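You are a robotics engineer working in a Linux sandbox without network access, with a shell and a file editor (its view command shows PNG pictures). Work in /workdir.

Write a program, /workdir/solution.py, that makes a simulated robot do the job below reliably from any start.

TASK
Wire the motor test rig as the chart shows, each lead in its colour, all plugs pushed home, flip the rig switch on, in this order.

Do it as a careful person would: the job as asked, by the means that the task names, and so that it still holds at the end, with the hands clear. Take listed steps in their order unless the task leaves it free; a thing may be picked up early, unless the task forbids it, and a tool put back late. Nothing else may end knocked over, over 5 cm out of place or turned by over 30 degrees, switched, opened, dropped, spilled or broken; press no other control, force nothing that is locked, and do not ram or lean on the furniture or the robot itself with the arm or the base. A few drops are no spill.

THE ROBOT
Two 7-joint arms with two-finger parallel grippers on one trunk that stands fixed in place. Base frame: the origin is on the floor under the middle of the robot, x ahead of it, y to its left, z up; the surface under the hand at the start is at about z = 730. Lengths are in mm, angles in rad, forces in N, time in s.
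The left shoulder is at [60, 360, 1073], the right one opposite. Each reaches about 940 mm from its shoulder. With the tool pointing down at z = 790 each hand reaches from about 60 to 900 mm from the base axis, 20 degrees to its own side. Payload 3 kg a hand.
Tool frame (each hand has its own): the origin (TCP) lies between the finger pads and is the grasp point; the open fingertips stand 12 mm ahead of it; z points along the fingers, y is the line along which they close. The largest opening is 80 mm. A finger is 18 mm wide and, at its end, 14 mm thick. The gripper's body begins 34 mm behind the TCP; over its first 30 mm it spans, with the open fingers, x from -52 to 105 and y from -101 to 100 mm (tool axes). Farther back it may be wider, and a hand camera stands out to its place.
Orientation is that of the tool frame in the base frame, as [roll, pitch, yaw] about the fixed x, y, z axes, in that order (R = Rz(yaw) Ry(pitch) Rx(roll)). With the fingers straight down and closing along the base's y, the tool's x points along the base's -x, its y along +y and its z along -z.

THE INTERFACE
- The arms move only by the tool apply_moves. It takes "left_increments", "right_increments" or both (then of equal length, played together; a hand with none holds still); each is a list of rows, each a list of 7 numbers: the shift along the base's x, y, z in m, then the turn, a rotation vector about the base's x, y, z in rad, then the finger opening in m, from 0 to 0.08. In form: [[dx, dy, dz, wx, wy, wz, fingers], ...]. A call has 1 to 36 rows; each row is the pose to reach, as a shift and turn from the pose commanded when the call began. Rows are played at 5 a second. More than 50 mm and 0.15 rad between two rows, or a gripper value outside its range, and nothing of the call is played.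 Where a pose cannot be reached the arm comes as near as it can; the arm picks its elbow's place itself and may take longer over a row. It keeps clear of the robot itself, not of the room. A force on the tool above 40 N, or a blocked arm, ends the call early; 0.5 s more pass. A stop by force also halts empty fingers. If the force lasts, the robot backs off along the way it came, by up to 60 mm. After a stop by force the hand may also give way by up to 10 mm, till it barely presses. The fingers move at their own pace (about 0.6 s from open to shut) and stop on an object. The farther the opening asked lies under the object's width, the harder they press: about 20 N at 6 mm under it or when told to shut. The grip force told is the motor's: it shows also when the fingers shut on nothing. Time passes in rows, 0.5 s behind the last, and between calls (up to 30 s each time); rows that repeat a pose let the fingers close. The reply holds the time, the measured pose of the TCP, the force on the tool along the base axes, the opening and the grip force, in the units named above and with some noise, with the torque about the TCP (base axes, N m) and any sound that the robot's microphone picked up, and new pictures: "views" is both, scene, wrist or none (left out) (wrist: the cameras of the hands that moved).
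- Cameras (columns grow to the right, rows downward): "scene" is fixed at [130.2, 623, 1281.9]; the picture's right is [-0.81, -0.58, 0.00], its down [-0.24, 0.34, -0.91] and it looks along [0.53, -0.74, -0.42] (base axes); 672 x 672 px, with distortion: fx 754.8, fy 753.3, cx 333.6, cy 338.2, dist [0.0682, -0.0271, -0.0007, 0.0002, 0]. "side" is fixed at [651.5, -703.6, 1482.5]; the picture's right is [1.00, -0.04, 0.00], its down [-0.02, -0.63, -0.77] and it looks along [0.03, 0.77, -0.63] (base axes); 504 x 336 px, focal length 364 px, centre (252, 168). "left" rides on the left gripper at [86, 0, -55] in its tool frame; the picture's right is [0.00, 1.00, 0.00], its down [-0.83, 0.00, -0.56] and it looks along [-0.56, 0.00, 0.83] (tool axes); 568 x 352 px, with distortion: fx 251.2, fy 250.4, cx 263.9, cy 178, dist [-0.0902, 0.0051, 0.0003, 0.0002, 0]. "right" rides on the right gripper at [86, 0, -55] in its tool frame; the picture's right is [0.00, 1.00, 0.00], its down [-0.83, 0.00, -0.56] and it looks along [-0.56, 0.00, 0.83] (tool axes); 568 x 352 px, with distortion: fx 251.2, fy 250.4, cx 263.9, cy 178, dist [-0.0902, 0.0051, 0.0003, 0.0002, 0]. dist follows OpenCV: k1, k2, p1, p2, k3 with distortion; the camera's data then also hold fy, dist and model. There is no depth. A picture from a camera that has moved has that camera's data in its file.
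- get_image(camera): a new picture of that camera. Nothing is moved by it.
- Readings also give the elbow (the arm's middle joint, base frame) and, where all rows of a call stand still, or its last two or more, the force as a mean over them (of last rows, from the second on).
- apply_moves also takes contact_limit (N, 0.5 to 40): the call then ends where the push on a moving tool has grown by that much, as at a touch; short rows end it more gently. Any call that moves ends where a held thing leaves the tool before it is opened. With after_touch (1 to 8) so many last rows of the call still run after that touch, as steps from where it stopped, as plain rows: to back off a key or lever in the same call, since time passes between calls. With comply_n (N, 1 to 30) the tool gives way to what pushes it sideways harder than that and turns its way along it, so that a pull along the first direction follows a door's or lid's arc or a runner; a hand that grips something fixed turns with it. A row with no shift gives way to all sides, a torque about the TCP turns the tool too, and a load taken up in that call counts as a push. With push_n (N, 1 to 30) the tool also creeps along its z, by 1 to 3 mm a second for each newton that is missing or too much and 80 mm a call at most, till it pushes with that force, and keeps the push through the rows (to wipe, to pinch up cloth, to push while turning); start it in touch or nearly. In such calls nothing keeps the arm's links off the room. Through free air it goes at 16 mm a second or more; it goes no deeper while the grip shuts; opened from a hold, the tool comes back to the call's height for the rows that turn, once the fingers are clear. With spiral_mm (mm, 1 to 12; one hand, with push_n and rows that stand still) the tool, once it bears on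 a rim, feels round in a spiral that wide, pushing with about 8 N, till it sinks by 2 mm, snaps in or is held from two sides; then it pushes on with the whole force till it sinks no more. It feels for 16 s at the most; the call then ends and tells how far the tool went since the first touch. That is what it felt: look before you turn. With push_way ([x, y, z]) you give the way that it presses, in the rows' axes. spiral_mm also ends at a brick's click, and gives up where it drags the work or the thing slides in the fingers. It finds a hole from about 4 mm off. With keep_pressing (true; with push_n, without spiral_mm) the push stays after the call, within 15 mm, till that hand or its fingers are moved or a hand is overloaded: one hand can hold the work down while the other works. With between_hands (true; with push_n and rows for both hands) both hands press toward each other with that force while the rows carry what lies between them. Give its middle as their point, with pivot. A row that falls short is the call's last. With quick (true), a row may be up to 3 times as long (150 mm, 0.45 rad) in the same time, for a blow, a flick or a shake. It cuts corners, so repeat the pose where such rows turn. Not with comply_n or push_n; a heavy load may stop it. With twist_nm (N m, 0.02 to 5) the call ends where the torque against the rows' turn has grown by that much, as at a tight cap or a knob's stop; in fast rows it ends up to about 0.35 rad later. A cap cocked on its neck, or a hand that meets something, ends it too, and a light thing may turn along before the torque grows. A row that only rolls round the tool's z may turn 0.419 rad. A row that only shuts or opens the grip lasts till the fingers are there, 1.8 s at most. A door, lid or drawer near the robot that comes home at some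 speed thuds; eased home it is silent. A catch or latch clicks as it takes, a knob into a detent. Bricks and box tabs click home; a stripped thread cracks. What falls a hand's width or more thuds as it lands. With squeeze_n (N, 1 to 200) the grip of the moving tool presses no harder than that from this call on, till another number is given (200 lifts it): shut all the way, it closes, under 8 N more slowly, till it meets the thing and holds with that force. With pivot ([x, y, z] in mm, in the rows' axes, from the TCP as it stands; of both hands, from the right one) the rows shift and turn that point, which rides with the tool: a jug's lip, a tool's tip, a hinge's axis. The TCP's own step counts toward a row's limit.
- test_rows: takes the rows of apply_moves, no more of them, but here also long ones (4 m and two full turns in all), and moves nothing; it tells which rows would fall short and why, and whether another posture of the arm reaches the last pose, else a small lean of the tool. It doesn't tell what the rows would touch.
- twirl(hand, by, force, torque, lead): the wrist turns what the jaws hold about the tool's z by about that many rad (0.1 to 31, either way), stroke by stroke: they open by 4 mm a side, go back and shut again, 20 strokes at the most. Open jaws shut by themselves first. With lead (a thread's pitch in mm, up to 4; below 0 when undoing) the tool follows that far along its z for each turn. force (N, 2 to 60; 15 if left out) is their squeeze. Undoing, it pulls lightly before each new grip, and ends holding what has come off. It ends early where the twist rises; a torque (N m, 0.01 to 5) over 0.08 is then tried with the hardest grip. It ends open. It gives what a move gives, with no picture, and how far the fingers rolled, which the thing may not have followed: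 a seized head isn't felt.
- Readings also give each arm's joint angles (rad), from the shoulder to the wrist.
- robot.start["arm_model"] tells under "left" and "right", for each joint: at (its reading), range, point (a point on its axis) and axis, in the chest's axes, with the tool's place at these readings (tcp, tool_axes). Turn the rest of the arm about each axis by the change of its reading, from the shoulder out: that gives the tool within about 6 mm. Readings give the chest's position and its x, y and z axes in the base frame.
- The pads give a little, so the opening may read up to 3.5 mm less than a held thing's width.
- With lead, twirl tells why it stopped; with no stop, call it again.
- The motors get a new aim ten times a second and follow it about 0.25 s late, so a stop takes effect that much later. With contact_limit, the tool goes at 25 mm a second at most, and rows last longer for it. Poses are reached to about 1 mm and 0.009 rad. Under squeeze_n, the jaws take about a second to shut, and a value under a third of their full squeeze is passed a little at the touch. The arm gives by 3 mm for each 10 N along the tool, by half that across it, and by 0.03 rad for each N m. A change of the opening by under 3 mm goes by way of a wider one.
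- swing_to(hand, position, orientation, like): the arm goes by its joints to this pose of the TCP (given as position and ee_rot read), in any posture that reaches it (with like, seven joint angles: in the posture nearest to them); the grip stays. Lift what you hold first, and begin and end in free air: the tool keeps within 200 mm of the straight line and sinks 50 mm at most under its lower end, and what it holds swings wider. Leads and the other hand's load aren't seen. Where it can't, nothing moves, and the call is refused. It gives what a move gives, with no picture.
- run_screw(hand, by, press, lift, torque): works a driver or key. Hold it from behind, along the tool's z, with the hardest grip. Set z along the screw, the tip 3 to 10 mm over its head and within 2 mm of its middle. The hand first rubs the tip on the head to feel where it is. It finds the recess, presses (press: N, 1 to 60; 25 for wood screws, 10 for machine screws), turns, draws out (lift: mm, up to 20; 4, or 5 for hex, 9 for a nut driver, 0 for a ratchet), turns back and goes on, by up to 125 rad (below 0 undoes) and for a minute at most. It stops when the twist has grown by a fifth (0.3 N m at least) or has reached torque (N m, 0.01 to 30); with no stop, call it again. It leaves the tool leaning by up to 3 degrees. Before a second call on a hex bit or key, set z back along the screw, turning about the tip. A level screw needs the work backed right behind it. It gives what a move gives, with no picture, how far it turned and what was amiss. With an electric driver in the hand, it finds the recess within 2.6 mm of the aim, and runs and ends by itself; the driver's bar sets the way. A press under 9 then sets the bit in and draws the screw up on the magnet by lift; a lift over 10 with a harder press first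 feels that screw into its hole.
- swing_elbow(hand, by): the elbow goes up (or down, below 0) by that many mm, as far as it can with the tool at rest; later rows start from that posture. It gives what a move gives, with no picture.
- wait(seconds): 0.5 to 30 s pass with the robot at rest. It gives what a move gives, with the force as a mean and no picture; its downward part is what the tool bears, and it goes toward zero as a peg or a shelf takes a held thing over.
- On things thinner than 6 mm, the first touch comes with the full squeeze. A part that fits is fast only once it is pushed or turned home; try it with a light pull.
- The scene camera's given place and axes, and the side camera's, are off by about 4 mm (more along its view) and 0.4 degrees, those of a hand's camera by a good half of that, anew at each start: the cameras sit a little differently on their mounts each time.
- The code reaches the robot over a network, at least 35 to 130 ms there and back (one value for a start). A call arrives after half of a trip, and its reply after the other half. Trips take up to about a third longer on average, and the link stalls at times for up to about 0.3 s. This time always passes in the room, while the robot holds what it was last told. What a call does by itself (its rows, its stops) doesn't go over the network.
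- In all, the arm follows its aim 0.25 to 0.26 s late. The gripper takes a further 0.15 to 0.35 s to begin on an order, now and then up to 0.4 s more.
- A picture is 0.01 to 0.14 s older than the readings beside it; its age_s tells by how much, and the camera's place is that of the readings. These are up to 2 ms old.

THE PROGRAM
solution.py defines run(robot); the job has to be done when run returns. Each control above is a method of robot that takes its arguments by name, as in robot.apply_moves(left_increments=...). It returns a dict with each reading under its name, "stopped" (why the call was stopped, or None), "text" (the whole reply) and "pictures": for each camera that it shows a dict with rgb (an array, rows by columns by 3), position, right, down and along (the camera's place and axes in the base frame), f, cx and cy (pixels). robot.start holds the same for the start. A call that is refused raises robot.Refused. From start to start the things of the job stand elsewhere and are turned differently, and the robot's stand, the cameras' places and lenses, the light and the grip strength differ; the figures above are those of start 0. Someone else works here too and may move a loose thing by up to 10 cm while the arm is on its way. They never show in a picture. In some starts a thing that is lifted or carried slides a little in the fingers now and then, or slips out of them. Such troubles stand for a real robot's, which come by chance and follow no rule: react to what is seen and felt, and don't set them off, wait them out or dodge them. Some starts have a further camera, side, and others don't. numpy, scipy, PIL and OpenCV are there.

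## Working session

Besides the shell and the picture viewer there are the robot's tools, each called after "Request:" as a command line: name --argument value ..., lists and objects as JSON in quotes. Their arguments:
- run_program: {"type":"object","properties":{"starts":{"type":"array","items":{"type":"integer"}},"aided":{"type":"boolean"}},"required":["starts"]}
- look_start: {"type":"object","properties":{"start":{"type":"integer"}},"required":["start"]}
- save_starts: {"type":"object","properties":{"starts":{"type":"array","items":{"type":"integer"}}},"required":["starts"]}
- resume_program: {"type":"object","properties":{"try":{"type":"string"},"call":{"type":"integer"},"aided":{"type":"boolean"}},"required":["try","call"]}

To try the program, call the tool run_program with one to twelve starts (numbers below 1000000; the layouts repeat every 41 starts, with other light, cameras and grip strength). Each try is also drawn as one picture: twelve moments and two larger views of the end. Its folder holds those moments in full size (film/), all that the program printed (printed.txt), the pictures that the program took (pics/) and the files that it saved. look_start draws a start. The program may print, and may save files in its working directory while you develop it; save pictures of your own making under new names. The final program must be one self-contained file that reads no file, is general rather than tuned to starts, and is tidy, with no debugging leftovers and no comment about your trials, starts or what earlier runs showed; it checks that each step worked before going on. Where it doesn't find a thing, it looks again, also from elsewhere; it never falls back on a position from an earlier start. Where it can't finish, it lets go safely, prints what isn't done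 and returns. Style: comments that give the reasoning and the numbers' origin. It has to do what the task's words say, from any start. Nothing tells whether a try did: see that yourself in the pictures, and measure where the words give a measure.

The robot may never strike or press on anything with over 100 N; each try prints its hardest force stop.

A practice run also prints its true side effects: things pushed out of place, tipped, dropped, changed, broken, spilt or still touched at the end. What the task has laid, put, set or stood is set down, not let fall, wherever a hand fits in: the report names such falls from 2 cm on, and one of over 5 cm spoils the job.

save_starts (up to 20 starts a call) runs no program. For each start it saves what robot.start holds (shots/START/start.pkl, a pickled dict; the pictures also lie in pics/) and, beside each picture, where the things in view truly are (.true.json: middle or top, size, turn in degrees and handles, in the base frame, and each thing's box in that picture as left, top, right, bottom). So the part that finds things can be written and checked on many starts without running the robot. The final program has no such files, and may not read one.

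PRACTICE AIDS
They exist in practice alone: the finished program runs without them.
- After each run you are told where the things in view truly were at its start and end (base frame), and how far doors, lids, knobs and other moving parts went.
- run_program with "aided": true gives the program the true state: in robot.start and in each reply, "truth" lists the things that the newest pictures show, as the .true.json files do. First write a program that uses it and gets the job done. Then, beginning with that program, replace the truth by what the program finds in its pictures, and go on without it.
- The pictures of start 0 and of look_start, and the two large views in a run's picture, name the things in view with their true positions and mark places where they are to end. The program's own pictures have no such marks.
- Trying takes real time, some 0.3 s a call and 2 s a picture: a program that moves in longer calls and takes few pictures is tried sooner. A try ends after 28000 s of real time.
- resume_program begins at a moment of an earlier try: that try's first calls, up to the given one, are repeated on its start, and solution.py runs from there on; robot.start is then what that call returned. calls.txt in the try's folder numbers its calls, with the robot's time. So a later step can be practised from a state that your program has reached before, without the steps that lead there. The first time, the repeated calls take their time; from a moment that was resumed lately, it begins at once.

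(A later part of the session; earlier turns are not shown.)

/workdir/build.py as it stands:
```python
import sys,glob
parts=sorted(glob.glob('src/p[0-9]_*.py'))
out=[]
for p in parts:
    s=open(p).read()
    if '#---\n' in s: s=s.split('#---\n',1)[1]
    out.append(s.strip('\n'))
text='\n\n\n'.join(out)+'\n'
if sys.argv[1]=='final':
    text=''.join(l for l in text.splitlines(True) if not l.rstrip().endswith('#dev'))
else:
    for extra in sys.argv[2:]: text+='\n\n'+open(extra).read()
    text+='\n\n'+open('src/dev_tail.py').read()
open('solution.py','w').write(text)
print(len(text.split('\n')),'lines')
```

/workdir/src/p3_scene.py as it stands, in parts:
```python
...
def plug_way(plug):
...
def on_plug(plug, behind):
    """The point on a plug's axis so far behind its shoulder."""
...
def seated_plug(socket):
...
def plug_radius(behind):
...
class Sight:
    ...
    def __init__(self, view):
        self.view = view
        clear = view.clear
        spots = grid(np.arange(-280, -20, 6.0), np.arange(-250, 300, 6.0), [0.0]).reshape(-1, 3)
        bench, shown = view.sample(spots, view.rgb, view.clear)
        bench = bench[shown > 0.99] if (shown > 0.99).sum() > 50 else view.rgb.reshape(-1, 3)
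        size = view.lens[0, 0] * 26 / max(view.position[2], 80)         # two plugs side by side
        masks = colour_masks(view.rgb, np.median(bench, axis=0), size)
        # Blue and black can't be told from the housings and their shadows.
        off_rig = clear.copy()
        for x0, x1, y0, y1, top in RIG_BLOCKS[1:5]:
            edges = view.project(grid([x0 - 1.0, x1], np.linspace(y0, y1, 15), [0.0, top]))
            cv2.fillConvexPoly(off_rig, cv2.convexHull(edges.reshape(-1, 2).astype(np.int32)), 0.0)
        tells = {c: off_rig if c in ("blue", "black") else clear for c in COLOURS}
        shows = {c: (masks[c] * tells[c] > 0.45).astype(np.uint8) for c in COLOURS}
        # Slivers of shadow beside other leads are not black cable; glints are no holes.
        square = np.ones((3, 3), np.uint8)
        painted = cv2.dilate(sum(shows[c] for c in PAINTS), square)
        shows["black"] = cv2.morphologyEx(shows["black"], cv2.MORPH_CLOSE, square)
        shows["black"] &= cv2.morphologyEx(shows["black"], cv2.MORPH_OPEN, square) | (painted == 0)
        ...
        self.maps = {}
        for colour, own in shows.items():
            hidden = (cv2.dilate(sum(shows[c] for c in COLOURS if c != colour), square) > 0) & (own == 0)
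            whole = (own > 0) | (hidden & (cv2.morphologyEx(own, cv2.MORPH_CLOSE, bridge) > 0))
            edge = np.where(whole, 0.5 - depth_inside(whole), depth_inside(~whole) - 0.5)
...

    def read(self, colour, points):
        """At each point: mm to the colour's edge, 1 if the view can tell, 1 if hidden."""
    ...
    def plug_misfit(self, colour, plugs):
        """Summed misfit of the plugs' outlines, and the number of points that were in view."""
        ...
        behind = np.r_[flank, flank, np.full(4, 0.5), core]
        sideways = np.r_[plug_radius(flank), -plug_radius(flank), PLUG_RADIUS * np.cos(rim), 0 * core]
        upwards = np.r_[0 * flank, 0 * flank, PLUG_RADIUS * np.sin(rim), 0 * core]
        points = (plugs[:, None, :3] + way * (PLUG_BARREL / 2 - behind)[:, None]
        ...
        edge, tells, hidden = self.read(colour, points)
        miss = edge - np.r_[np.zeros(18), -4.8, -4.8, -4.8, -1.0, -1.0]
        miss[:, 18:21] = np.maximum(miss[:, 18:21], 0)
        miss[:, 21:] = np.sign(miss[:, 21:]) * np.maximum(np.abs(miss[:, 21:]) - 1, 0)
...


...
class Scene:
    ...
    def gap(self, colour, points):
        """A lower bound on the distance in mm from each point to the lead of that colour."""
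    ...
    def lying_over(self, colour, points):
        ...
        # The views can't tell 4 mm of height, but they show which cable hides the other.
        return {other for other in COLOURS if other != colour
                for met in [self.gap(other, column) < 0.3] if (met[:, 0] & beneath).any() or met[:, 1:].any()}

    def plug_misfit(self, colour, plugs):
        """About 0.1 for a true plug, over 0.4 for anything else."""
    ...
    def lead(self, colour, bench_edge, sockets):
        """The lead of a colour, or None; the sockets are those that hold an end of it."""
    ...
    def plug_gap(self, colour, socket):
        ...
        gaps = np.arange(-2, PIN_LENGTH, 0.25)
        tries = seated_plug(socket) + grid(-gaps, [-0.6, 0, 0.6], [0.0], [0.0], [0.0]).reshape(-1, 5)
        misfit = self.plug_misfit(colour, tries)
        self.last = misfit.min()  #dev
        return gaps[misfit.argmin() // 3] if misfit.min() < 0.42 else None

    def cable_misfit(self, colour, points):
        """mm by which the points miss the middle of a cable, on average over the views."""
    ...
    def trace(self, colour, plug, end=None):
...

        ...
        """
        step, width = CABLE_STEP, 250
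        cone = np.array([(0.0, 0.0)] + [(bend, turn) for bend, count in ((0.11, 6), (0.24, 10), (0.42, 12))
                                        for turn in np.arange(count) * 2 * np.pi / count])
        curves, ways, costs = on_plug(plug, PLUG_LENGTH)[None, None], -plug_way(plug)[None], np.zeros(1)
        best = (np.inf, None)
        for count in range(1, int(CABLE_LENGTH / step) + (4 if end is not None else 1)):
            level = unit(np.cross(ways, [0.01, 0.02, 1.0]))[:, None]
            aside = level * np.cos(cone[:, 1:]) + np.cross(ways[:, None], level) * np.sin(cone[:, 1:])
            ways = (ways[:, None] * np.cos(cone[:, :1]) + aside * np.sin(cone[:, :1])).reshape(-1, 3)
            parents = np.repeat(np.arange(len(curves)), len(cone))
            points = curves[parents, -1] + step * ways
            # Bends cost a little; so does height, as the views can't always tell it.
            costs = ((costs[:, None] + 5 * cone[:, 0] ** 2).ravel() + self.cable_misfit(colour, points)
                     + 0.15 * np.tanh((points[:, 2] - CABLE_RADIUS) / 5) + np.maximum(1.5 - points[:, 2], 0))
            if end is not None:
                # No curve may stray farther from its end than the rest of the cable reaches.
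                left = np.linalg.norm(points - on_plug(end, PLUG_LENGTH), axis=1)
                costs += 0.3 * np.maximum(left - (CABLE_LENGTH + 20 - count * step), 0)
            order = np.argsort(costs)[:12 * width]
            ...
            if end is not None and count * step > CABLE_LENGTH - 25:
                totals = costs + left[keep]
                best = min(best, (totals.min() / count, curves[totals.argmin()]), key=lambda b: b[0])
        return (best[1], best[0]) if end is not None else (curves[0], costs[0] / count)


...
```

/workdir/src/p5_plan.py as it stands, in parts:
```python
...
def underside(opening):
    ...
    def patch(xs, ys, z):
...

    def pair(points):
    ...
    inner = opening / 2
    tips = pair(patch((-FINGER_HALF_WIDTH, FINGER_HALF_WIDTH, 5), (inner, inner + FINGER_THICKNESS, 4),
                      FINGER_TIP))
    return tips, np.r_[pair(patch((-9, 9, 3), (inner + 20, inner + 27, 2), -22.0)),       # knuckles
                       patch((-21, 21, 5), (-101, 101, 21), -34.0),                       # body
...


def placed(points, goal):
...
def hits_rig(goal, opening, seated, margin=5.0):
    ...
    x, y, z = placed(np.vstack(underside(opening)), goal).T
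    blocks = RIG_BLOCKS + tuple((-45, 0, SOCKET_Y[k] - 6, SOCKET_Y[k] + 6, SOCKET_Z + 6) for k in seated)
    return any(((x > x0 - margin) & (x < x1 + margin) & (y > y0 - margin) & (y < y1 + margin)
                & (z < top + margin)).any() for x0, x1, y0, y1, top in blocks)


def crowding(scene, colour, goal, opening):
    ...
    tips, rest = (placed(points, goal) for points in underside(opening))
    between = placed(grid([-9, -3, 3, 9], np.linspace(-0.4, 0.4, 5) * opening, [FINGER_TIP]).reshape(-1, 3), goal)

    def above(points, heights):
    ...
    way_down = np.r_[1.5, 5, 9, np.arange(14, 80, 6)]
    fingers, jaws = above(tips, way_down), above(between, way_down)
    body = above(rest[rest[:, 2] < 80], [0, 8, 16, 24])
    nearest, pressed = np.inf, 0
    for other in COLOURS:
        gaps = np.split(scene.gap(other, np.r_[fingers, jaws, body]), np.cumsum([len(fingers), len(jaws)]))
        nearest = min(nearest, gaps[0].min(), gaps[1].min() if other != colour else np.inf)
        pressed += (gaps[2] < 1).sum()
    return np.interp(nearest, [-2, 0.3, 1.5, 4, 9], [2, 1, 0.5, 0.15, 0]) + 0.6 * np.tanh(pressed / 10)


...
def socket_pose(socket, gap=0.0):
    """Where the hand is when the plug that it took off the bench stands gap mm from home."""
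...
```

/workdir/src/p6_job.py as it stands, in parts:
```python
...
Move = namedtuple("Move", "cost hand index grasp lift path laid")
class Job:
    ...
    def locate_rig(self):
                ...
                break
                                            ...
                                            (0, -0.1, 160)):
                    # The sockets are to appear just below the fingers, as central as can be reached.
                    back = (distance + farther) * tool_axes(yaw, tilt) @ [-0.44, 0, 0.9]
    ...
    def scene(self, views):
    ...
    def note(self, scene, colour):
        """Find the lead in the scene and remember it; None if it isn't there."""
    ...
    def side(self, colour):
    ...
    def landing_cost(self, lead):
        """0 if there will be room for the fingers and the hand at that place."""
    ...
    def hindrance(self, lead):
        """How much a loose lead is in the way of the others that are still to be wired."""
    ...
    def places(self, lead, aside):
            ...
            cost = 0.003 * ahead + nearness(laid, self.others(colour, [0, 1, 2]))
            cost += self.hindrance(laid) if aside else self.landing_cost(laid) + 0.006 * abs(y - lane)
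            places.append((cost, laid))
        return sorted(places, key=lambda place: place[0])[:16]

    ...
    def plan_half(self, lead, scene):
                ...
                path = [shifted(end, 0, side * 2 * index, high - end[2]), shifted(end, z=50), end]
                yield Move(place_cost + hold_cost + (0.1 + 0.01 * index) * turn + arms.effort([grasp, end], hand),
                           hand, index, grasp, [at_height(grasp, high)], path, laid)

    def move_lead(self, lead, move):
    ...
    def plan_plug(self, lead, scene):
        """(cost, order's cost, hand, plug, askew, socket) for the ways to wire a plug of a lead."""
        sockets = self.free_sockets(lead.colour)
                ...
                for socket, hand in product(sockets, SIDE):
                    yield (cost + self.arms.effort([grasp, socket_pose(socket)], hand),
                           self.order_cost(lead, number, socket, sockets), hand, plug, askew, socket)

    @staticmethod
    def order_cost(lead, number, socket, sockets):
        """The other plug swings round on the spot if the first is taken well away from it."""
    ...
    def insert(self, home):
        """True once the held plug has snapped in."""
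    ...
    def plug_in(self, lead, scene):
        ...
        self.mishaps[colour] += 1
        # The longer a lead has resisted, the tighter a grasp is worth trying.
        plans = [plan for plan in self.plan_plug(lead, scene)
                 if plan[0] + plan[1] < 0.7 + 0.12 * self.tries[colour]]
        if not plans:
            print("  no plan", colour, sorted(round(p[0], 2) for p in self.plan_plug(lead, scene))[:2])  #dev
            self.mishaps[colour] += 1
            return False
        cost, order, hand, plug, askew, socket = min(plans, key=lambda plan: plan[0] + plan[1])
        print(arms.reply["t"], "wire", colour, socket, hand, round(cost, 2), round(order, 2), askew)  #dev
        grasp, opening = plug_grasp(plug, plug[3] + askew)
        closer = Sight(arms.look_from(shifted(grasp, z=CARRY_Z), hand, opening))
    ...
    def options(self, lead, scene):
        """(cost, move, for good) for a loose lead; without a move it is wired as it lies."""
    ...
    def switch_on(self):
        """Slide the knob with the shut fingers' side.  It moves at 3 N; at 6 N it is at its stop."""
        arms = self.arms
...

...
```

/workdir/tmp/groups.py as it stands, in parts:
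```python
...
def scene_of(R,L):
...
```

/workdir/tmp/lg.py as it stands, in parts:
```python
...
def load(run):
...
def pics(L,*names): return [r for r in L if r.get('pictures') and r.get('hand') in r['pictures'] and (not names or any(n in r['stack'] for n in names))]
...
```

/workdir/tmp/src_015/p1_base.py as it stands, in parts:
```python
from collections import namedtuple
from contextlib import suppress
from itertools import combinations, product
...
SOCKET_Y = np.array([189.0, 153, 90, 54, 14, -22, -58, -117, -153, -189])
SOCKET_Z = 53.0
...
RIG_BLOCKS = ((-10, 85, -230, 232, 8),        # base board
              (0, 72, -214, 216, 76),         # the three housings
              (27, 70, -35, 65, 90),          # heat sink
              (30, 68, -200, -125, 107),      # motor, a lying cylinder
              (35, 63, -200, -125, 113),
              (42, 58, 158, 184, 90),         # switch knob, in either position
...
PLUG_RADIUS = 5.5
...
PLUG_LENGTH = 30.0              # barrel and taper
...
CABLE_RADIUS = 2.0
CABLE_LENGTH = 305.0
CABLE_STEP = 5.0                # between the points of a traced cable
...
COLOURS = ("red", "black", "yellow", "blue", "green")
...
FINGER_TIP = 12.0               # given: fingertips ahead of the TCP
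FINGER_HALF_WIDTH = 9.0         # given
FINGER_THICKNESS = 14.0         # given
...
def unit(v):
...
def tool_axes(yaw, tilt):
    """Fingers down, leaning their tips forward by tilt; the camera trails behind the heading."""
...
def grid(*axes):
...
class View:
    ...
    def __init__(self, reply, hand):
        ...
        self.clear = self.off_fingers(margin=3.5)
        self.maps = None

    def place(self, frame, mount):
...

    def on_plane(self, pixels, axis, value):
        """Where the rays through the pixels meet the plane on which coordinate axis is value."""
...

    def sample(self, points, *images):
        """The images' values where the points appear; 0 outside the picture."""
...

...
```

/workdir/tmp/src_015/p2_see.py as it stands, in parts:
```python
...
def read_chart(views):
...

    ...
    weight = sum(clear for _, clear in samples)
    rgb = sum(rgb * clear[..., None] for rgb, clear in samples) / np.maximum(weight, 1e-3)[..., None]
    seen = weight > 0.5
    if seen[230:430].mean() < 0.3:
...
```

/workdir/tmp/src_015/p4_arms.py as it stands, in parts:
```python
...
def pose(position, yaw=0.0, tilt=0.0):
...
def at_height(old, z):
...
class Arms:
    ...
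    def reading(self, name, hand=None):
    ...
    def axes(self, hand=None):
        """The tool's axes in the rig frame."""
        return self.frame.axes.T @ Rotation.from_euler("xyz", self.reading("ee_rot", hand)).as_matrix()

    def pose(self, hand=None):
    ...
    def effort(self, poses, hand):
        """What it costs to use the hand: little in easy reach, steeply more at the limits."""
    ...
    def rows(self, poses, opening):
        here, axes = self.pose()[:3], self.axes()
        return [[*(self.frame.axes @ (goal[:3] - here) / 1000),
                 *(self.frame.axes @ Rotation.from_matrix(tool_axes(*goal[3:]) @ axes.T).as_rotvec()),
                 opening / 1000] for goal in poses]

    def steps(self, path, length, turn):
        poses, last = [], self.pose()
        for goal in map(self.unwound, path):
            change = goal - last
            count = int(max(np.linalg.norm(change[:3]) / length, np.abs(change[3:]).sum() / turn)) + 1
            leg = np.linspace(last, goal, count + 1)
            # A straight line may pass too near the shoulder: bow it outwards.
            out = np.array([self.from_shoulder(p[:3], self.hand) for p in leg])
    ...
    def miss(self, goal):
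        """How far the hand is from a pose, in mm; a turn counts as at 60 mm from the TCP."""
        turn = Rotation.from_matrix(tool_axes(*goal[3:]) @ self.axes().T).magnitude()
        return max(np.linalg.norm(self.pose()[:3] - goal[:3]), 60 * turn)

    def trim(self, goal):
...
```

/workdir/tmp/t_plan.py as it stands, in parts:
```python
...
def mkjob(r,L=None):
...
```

```bash
cd /workdir && cp -r src tmp/src_pre_tidy && python - <<'E'
def sub(path, old, new):
    s=open(path).read(); assert s.count(old)==1,(path,old,s.count(old)); open(path,'w').write(s.replace(old,new))
P1,P2,P3,P4,P5,P6=['src/'+n for n in('p1_base.py','p2_see.py','p3_scene.py','p4_arms.py','p5_plan.py','p6_job.py')]
sub(P1,'from collections import namedtuple\n','''"""Wire the motor test rig as its chart shows, then switch it on.

The hand cameras do all the looking, since only they come close enough for a 4 mm pin.
 1. The row of sockets gives the rig's place and each camera's mounting error; a touch gives
    the bench's height; the chart gives the two sockets of each colour.
 2. Lead by lead: it is laid in a lane beside the rig, and each plug is taken, looked at in the
    fingers, and pushed into its socket until it snaps.  Each step begins with a fresh look.
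 3. Once all ten plugs are seen to be home, the switch is slid on and the hands are parked.

Choices are made by cost: 0 is a step with room to spare, 1 is one that is likely to fail.
"""
from collections import namedtuple
''')
s=open(P1).read(); a=s.index('    def on_plane('); b=s.index('    def sample(')
open('tmp/on_plane.txt','w').write(s[a:b]); open(P1,'w').write(s[:a]+s[b:])
sub(P1,"        self.maps = None\n","")
sub(P2,'''    rgb = sum(rgb * clear[..., None] for rgb, clear in samples) / np.maximum(weight, 1e-3)[..., None]
''','''    rgb = sum(rgb * clear[..., None] for rgb, clear in samples) / weight.clip(1e-3)[..., None]
''')
sub(P3,'''            hidden = (cv2.dilate(sum(shows[c] for c in COLOURS if c != colour), square) > 0) & (own == 0)
''','''            foreign = cv2.dilate(sum(shows[c] for c in COLOURS if c != colour), square)
            hidden = (foreign > 0) & (own == 0)
''')
sub(P3,'''        sideways = np.r_[plug_radius(flank), -plug_radius(flank), PLUG_RADIUS * np.cos(rim), 0 * core]
''','''        radii = plug_radius(flank)
        sideways = np.r_[radii, -radii, PLUG_RADIUS * np.cos(rim), 0 * core]
''')
sub(P3,'''        miss = edge - np.r_[np.zeros(18), -4.8, -4.8, -4.8, -1.0, -1.0]
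''','''        # Flanks and rim belong on the colour's edge, the core about a radius inside it.
        miss = edge - np.r_[np.zeros(18), -4.8, -4.8, -4.8, -1.0, -1.0]
''')
sub(P3,'''        return {other for other in COLOURS if other != colour
                for met in [self.gap(other, column) < 0.3] if (met[:, 0] & beneath).any() or met[:, 1:].any()}
''','''        meets = {other: self.gap(other, column) < 0.3 for other in COLOURS if other != colour}
        return {other for other, met in meets.items()
                if (met[:, 0] & beneath).any() or met[:, 1:].any()}
''')
sub(P3,'''        tries = seated_plug(socket) + grid(-gaps, [-0.6, 0, 0.6], [0.0], [0.0], [0.0]).reshape(-1, 5)
        misfit = self.plug_misfit(colour, tries)
        self.last = misfit.min()  #dev
''','''        shifts = grid(-gaps, [-0.6, 0, 0.6], [0.0], [0.0], [0.0]).reshape(-1, 5)
        misfit = self.plug_misfit(colour, seated_plug(socket) + shifts)
''')
s=open(P3).read(); a=s.index("        step, width = CABLE_STEP, 250\n"); b=s.index("            if end is not None:\n                # No curve")
open(P3,'w').write(s[:a]+'''        step, width = CABLE_STEP, 250
        # Each step goes straight on or bends to some side, at the most to a radius of 12 mm.
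        bend, turn = np.array([(angle, 2 * np.pi * n / count)
                               for angle, count in ((0, 1), (0.11, 6), (0.24, 10), (0.42, 12))
                               for n in range(count)]).T[..., None]
        curves, ways = on_plug(plug, PLUG_LENGTH)[None, None], -plug_way(plug)[None]
        costs, best = np.zeros(1), (np.inf, None)
        for count in range(1, int(CABLE_LENGTH / step) + (4 if end is not None else 1)):
            level = unit(np.cross(ways, [0.01, 0.02, 1.0]))[:, None]
            aside = level * np.cos(turn) + np.cross(ways[:, None], level) * np.sin(turn)
            ways = (ways[:, None] * np.cos(bend) + aside * np.sin(bend)).reshape(-1, 3)
            parents = np.repeat(np.arange(len(curves)), len(bend))
            points = curves[parents, -1] + step * ways
            costs = (costs[:, None] + 5 * bend.T ** 2).ravel() + self.cable_misfit(colour, points)
            # Bends cost a little; so does height, as the views can't always tell it.
            costs += 0.15 * np.tanh((points[:, 2] - CABLE_RADIUS) / 5)
            costs += np.maximum(1.5 - points[:, 2], 0)                  # not through the bench
'''+s[b:])
sub(P3,'''                totals = costs + left[keep]
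                best = min(best, (totals.min() / count, curves[totals.argmin()]), key=lambda b: b[0])
''','''                means = (costs + left[keep]) / count
                best = min(best, (means.min(), curves[means.argmin()]), key=lambda b: b[0])
''')
sub(P4,'''        return self.frame.axes.T @ Rotation.from_euler("xyz", self.reading("ee_rot", hand)).as_matrix()
''','''        in_base = Rotation.from_euler("xyz", self.reading("ee_rot", hand)).as_matrix()
        return self.frame.axes.T @ in_base
''')
sub(P4,'''        here, axes = self.pose()[:3], self.axes()
        return [[*(self.frame.axes @ (goal[:3] - here) / 1000),
                 *(self.frame.axes @ Rotation.from_matrix(tool_axes(*goal[3:]) @ axes.T).as_rotvec()),
                 opening / 1000] for goal in poses]

    def steps(self, path, length, turn):
''','''        """The poses as rows for apply_moves."""
        here, to_base = self.pose()[:3], self.frame.axes
        return [[*(to_base @ (goal[:3] - here) / 1000),
                 *(to_base @ self.turn_to(goal).as_rotvec()), opening / 1000] for goal in poses]

    def turn_to(self, goal):
        return Rotation.from_matrix(tool_axes(*goal[3:]) @ self.axes().T)

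    def steps(self, path, length, turn):
        """The path, cut into steps of at most that length and turn."""
''')
sub(P4,'''            count = int(max(np.linalg.norm(change[:3]) / length, np.abs(change[3:]).sum() / turn)) + 1
            leg = np.linspace(last, goal, count + 1)
''','''            count = max(np.linalg.norm(change[:3]) / length, np.abs(change[3:]).sum() / turn)
            leg = np.linspace(last, goal, int(count) + 2)
''')
sub(P4,'''        turn = Rotation.from_matrix(tool_axes(*goal[3:]) @ self.axes().T).magnitude()
        return max(np.linalg.norm(self.pose()[:3] - goal[:3]), 60 * turn)
''','''        return max(np.linalg.norm(self.pose()[:3] - goal[:3]), 60 * self.turn_to(goal).magnitude())
''')
sub(P5,'''    tips = pair(patch((-FINGER_HALF_WIDTH, FINGER_HALF_WIDTH, 5), (inner, inner + FINGER_THICKNESS, 4),
                      FINGER_TIP))
''','''    tips = pair(patch((-FINGER_HALF_WIDTH, FINGER_HALF_WIDTH, 5),
                      (inner, inner + FINGER_THICKNESS, 4), FINGER_TIP))
''')
sub(P5,'''    blocks = RIG_BLOCKS + tuple((-45, 0, SOCKET_Y[k] - 6, SOCKET_Y[k] + 6, SOCKET_Z + 6) for k in seated)
    return any(((x > x0 - margin) & (x < x1 + margin) & (y > y0 - margin) & (y < y1 + margin)
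                & (z < top + margin)).any() for x0, x1, y0, y1, top in blocks)
''','''    # With the stiff start of its cable, a plug stands 45 mm out of its socket.
    plugs = tuple((-45, 0, SOCKET_Y[k] - 6, SOCKET_Y[k] + 6, SOCKET_Z + 6) for k in seated)
    return any(((x > x0 - margin) & (x < x1 + margin) & (y > y0 - margin) & (y < y1 + margin)
                & (z < top + margin)).any() for x0, x1, y0, y1, top in RIG_BLOCKS + plugs)
''')
sub(P5,'''    between = placed(grid([-9, -3, 3, 9], np.linspace(-0.4, 0.4, 5) * opening, [FINGER_TIP]).reshape(-1, 3), goal)
''','''    between = grid([-9, -3, 3, 9], np.linspace(-0.4, 0.4, 5) * opening, [FINGER_TIP])
''')
sub(P5,'''    fingers, jaws = above(tips, way_down), above(between, way_down)
''','''    fingers, jaws = above(tips, way_down), above(placed(between.reshape(-1, 3), goal), way_down)
''')
sub(P5,'''        gaps = np.split(scene.gap(other, np.r_[fingers, jaws, body]), np.cumsum([len(fingers), len(jaws)]))
        nearest = min(nearest, gaps[0].min(), gaps[1].min() if other != colour else np.inf)
        pressed += (gaps[2] < 1).sum()
    return np.interp(nearest, [-2, 0.3, 1.5, 4, 9], [2, 1, 0.5, 0.15, 0]) + 0.6 * np.tanh(pressed / 10)
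''','''        at_fingers, at_jaws, at_body = np.split(scene.gap(other, np.r_[fingers, jaws, body]),
                                                np.cumsum([len(fingers), len(jaws)]))
        nearest = min(nearest, at_fingers.min(), at_jaws.min() if other != colour else np.inf)
        pressed += (at_body < 1).sum()
    # Poses are reached to 1 mm.  A hanging cable gives way to the hand's body.
    return (np.interp(nearest, [-2, 0.3, 1.5, 4, 9], [2, 1, 0.5, 0.15, 0])
            + 0.6 * np.tanh(pressed / 10))
''')
sub(P6,"# The sockets are to appear just below the fingers, as central as can be reached.","# The sockets are to appear below the fingers, as central as reach allows.")
sub(P6,'''            cost += self.hindrance(laid) if aside else self.landing_cost(laid) + 0.006 * abs(y - lane)
''','''            if aside:
                cost += self.hindrance(laid)
            else:
                cost += self.landing_cost(laid) + 0.006 * abs(y - lane)
''')
sub(P6,'''                yield Move(place_cost + hold_cost + (0.1 + 0.01 * index) * turn + arms.effort([grasp, end], hand),
                           hand, index, grasp, [at_height(grasp, high)], path, laid)
''','''                # The longer the free end, the less it follows a turn of the hand.
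                cost = place_cost + hold_cost + (0.1 + 0.01 * index) * turn
                yield Move(cost + arms.effort([grasp, end], hand), hand, index, grasp,
                           [at_height(grasp, high)], path, laid)
''')
sub(P6,'''        """(cost, order's cost, hand, plug, askew, socket) for the ways to wire a plug of a lead."""''','''        """(cost, hand, plug, askew, socket) for the ways to wire a plug of a lead."""''')
sub(P6,'''                    yield (cost + self.arms.effort([grasp, socket_pose(socket)], hand),
                           self.order_cost(lead, number, socket, sockets), hand, plug, askew, socket)
''','''                    yield (cost + self.arms.effort([grasp, socket_pose(socket)], hand)
                           + self.order_cost(lead, number, socket, sockets),
                           hand, plug, askew, socket)
''')
sub(P6,'''        # The longer a lead has resisted, the tighter a grasp is worth trying.
        plans = [plan for plan in self.plan_plug(lead, scene)
                 if plan[0] + plan[1] < 0.7 + 0.12 * self.tries[colour]]
        if not plans:
            print("  no plan", colour, sorted(round(p[0], 2) for p in self.plan_plug(lead, scene))[:2])  #dev
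            self.mishaps[colour] += 1
            return False
        cost, order, hand, plug, askew, socket = min(plans, key=lambda plan: plan[0] + plan[1])
        print(arms.reply["t"], "wire", colour, socket, hand, round(cost, 2), round(order, 2), askew)  #dev
''','''        plan = min(self.plan_plug(lead, scene), key=lambda p: p[0], default=None)
        # The longer a lead has resisted, the tighter a grasp is worth trying.
        if not plan or plan[0] > 0.7 + 0.12 * self.tries[colour]:
            print("  no plan", colour, plan and round(float(plan[0]), 2))  #dev
            self.mishaps[colour] += 1
            return False
        _, hand, plug, askew, socket = plan
        print(arms.reply["t"], "wire", colour, socket, hand, round(plan[0], 2), askew)  #dev
''')
sub(P6,'"""Slide the knob with the shut fingers\' side.  It moves at 3 N; at 6 N it is at its stop."""','"""Slide the knob with the shut fingers.  It moves at 3 N; at 6 N it is at its stop."""')
E
grep -n '.\{101,\}' src/p*.py | grep -v '#dev$' | cut -c1-150
cat > tmp/t_same.py <<'E'
import sys,pickle; sys.path.insert(0,'tmp')
src=sys.argv[1]
import importlib.util
sys.path.insert(0,src)
import p1_base,p2_see,p3_scene,p4_arms,p5_plan,p6_job
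from t_plan import *
print(p6_job.__file__)
for run in ('017_start54','017_start61'):
    L=load('runs/'+run); Rs=pics(L,'look_over_bench')[:10]; j=mkjob(Rs[-1],L)
    sc=scene_of(Rs,L); sc.leads=j.leads
    for c in COLOURS: j.note(sc,c)
    O=[(*o,c) for c in j.leads for o in j.options(j.leads[c],sc)]
    print(np.round(j.arms.rows(j.arms.steps([pose([-100,-50,80],1,.2)],40,.13),20)[-1],5).tolist())
E
python tmp/t_same.py src > tmp/o1; python tmp/t_same.py tmp/src_pre_tidy > tmp/o2; diff tmp/o1 tmp/o2; grep -v note tmp/o1
```

```text
1c1
< /workdir/src/p6_job.py
---
> /workdir/tmp/src_pre_tidy/p6_job.py
/workdir/src/p6_job.py
    red {'black'} [4.69, 3.37] 0.2
    black  [5.08, 2.97] 1.1
    yellow  [1.33, 1.49] 0.0
    blue  [1.6, 2.61] 0.94
    green  [0.88] 0.4
[-0.061, -0.35069, -0.07648, 0.2751, -0.50389, 0.97284, 0.02]
    red {'black'} [4.41, 3.92] 0.2
    black  [3.95, 2.9] 0.0
    yellow  [2.17] 0.0
    blue  [0.86, 2.31] 0.4
    green  [1.84] 0.4
[-0.06281, -0.34935, -0.0729, 0.2727, -0.50305, 0.97698, 0.02]
```

```bash
cd /workdir; ls; python build.py dev; wc solution.py; wc src/*; python -m py_compile solution.py && echo ok
```

```text
__pycache__
build.py
pics
runs
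shots
solution.py
src
src_5lane
start0
tmp
1762 lines
 1761 11382 92472 solution.py
   29   117  1300 src/dev_tail.py
  285  1867 14076 src/p1_base.py
   67   470  3710 src/p2_see.py
  349  2565 19954 src/p3_scene.py
  199  1082  9396 src/p4_arms.py
  156  1141  8034 src/p5_plan.py
  674  4165 36125 src/p6_job.py
 1759 11407 92595 total
ok
```

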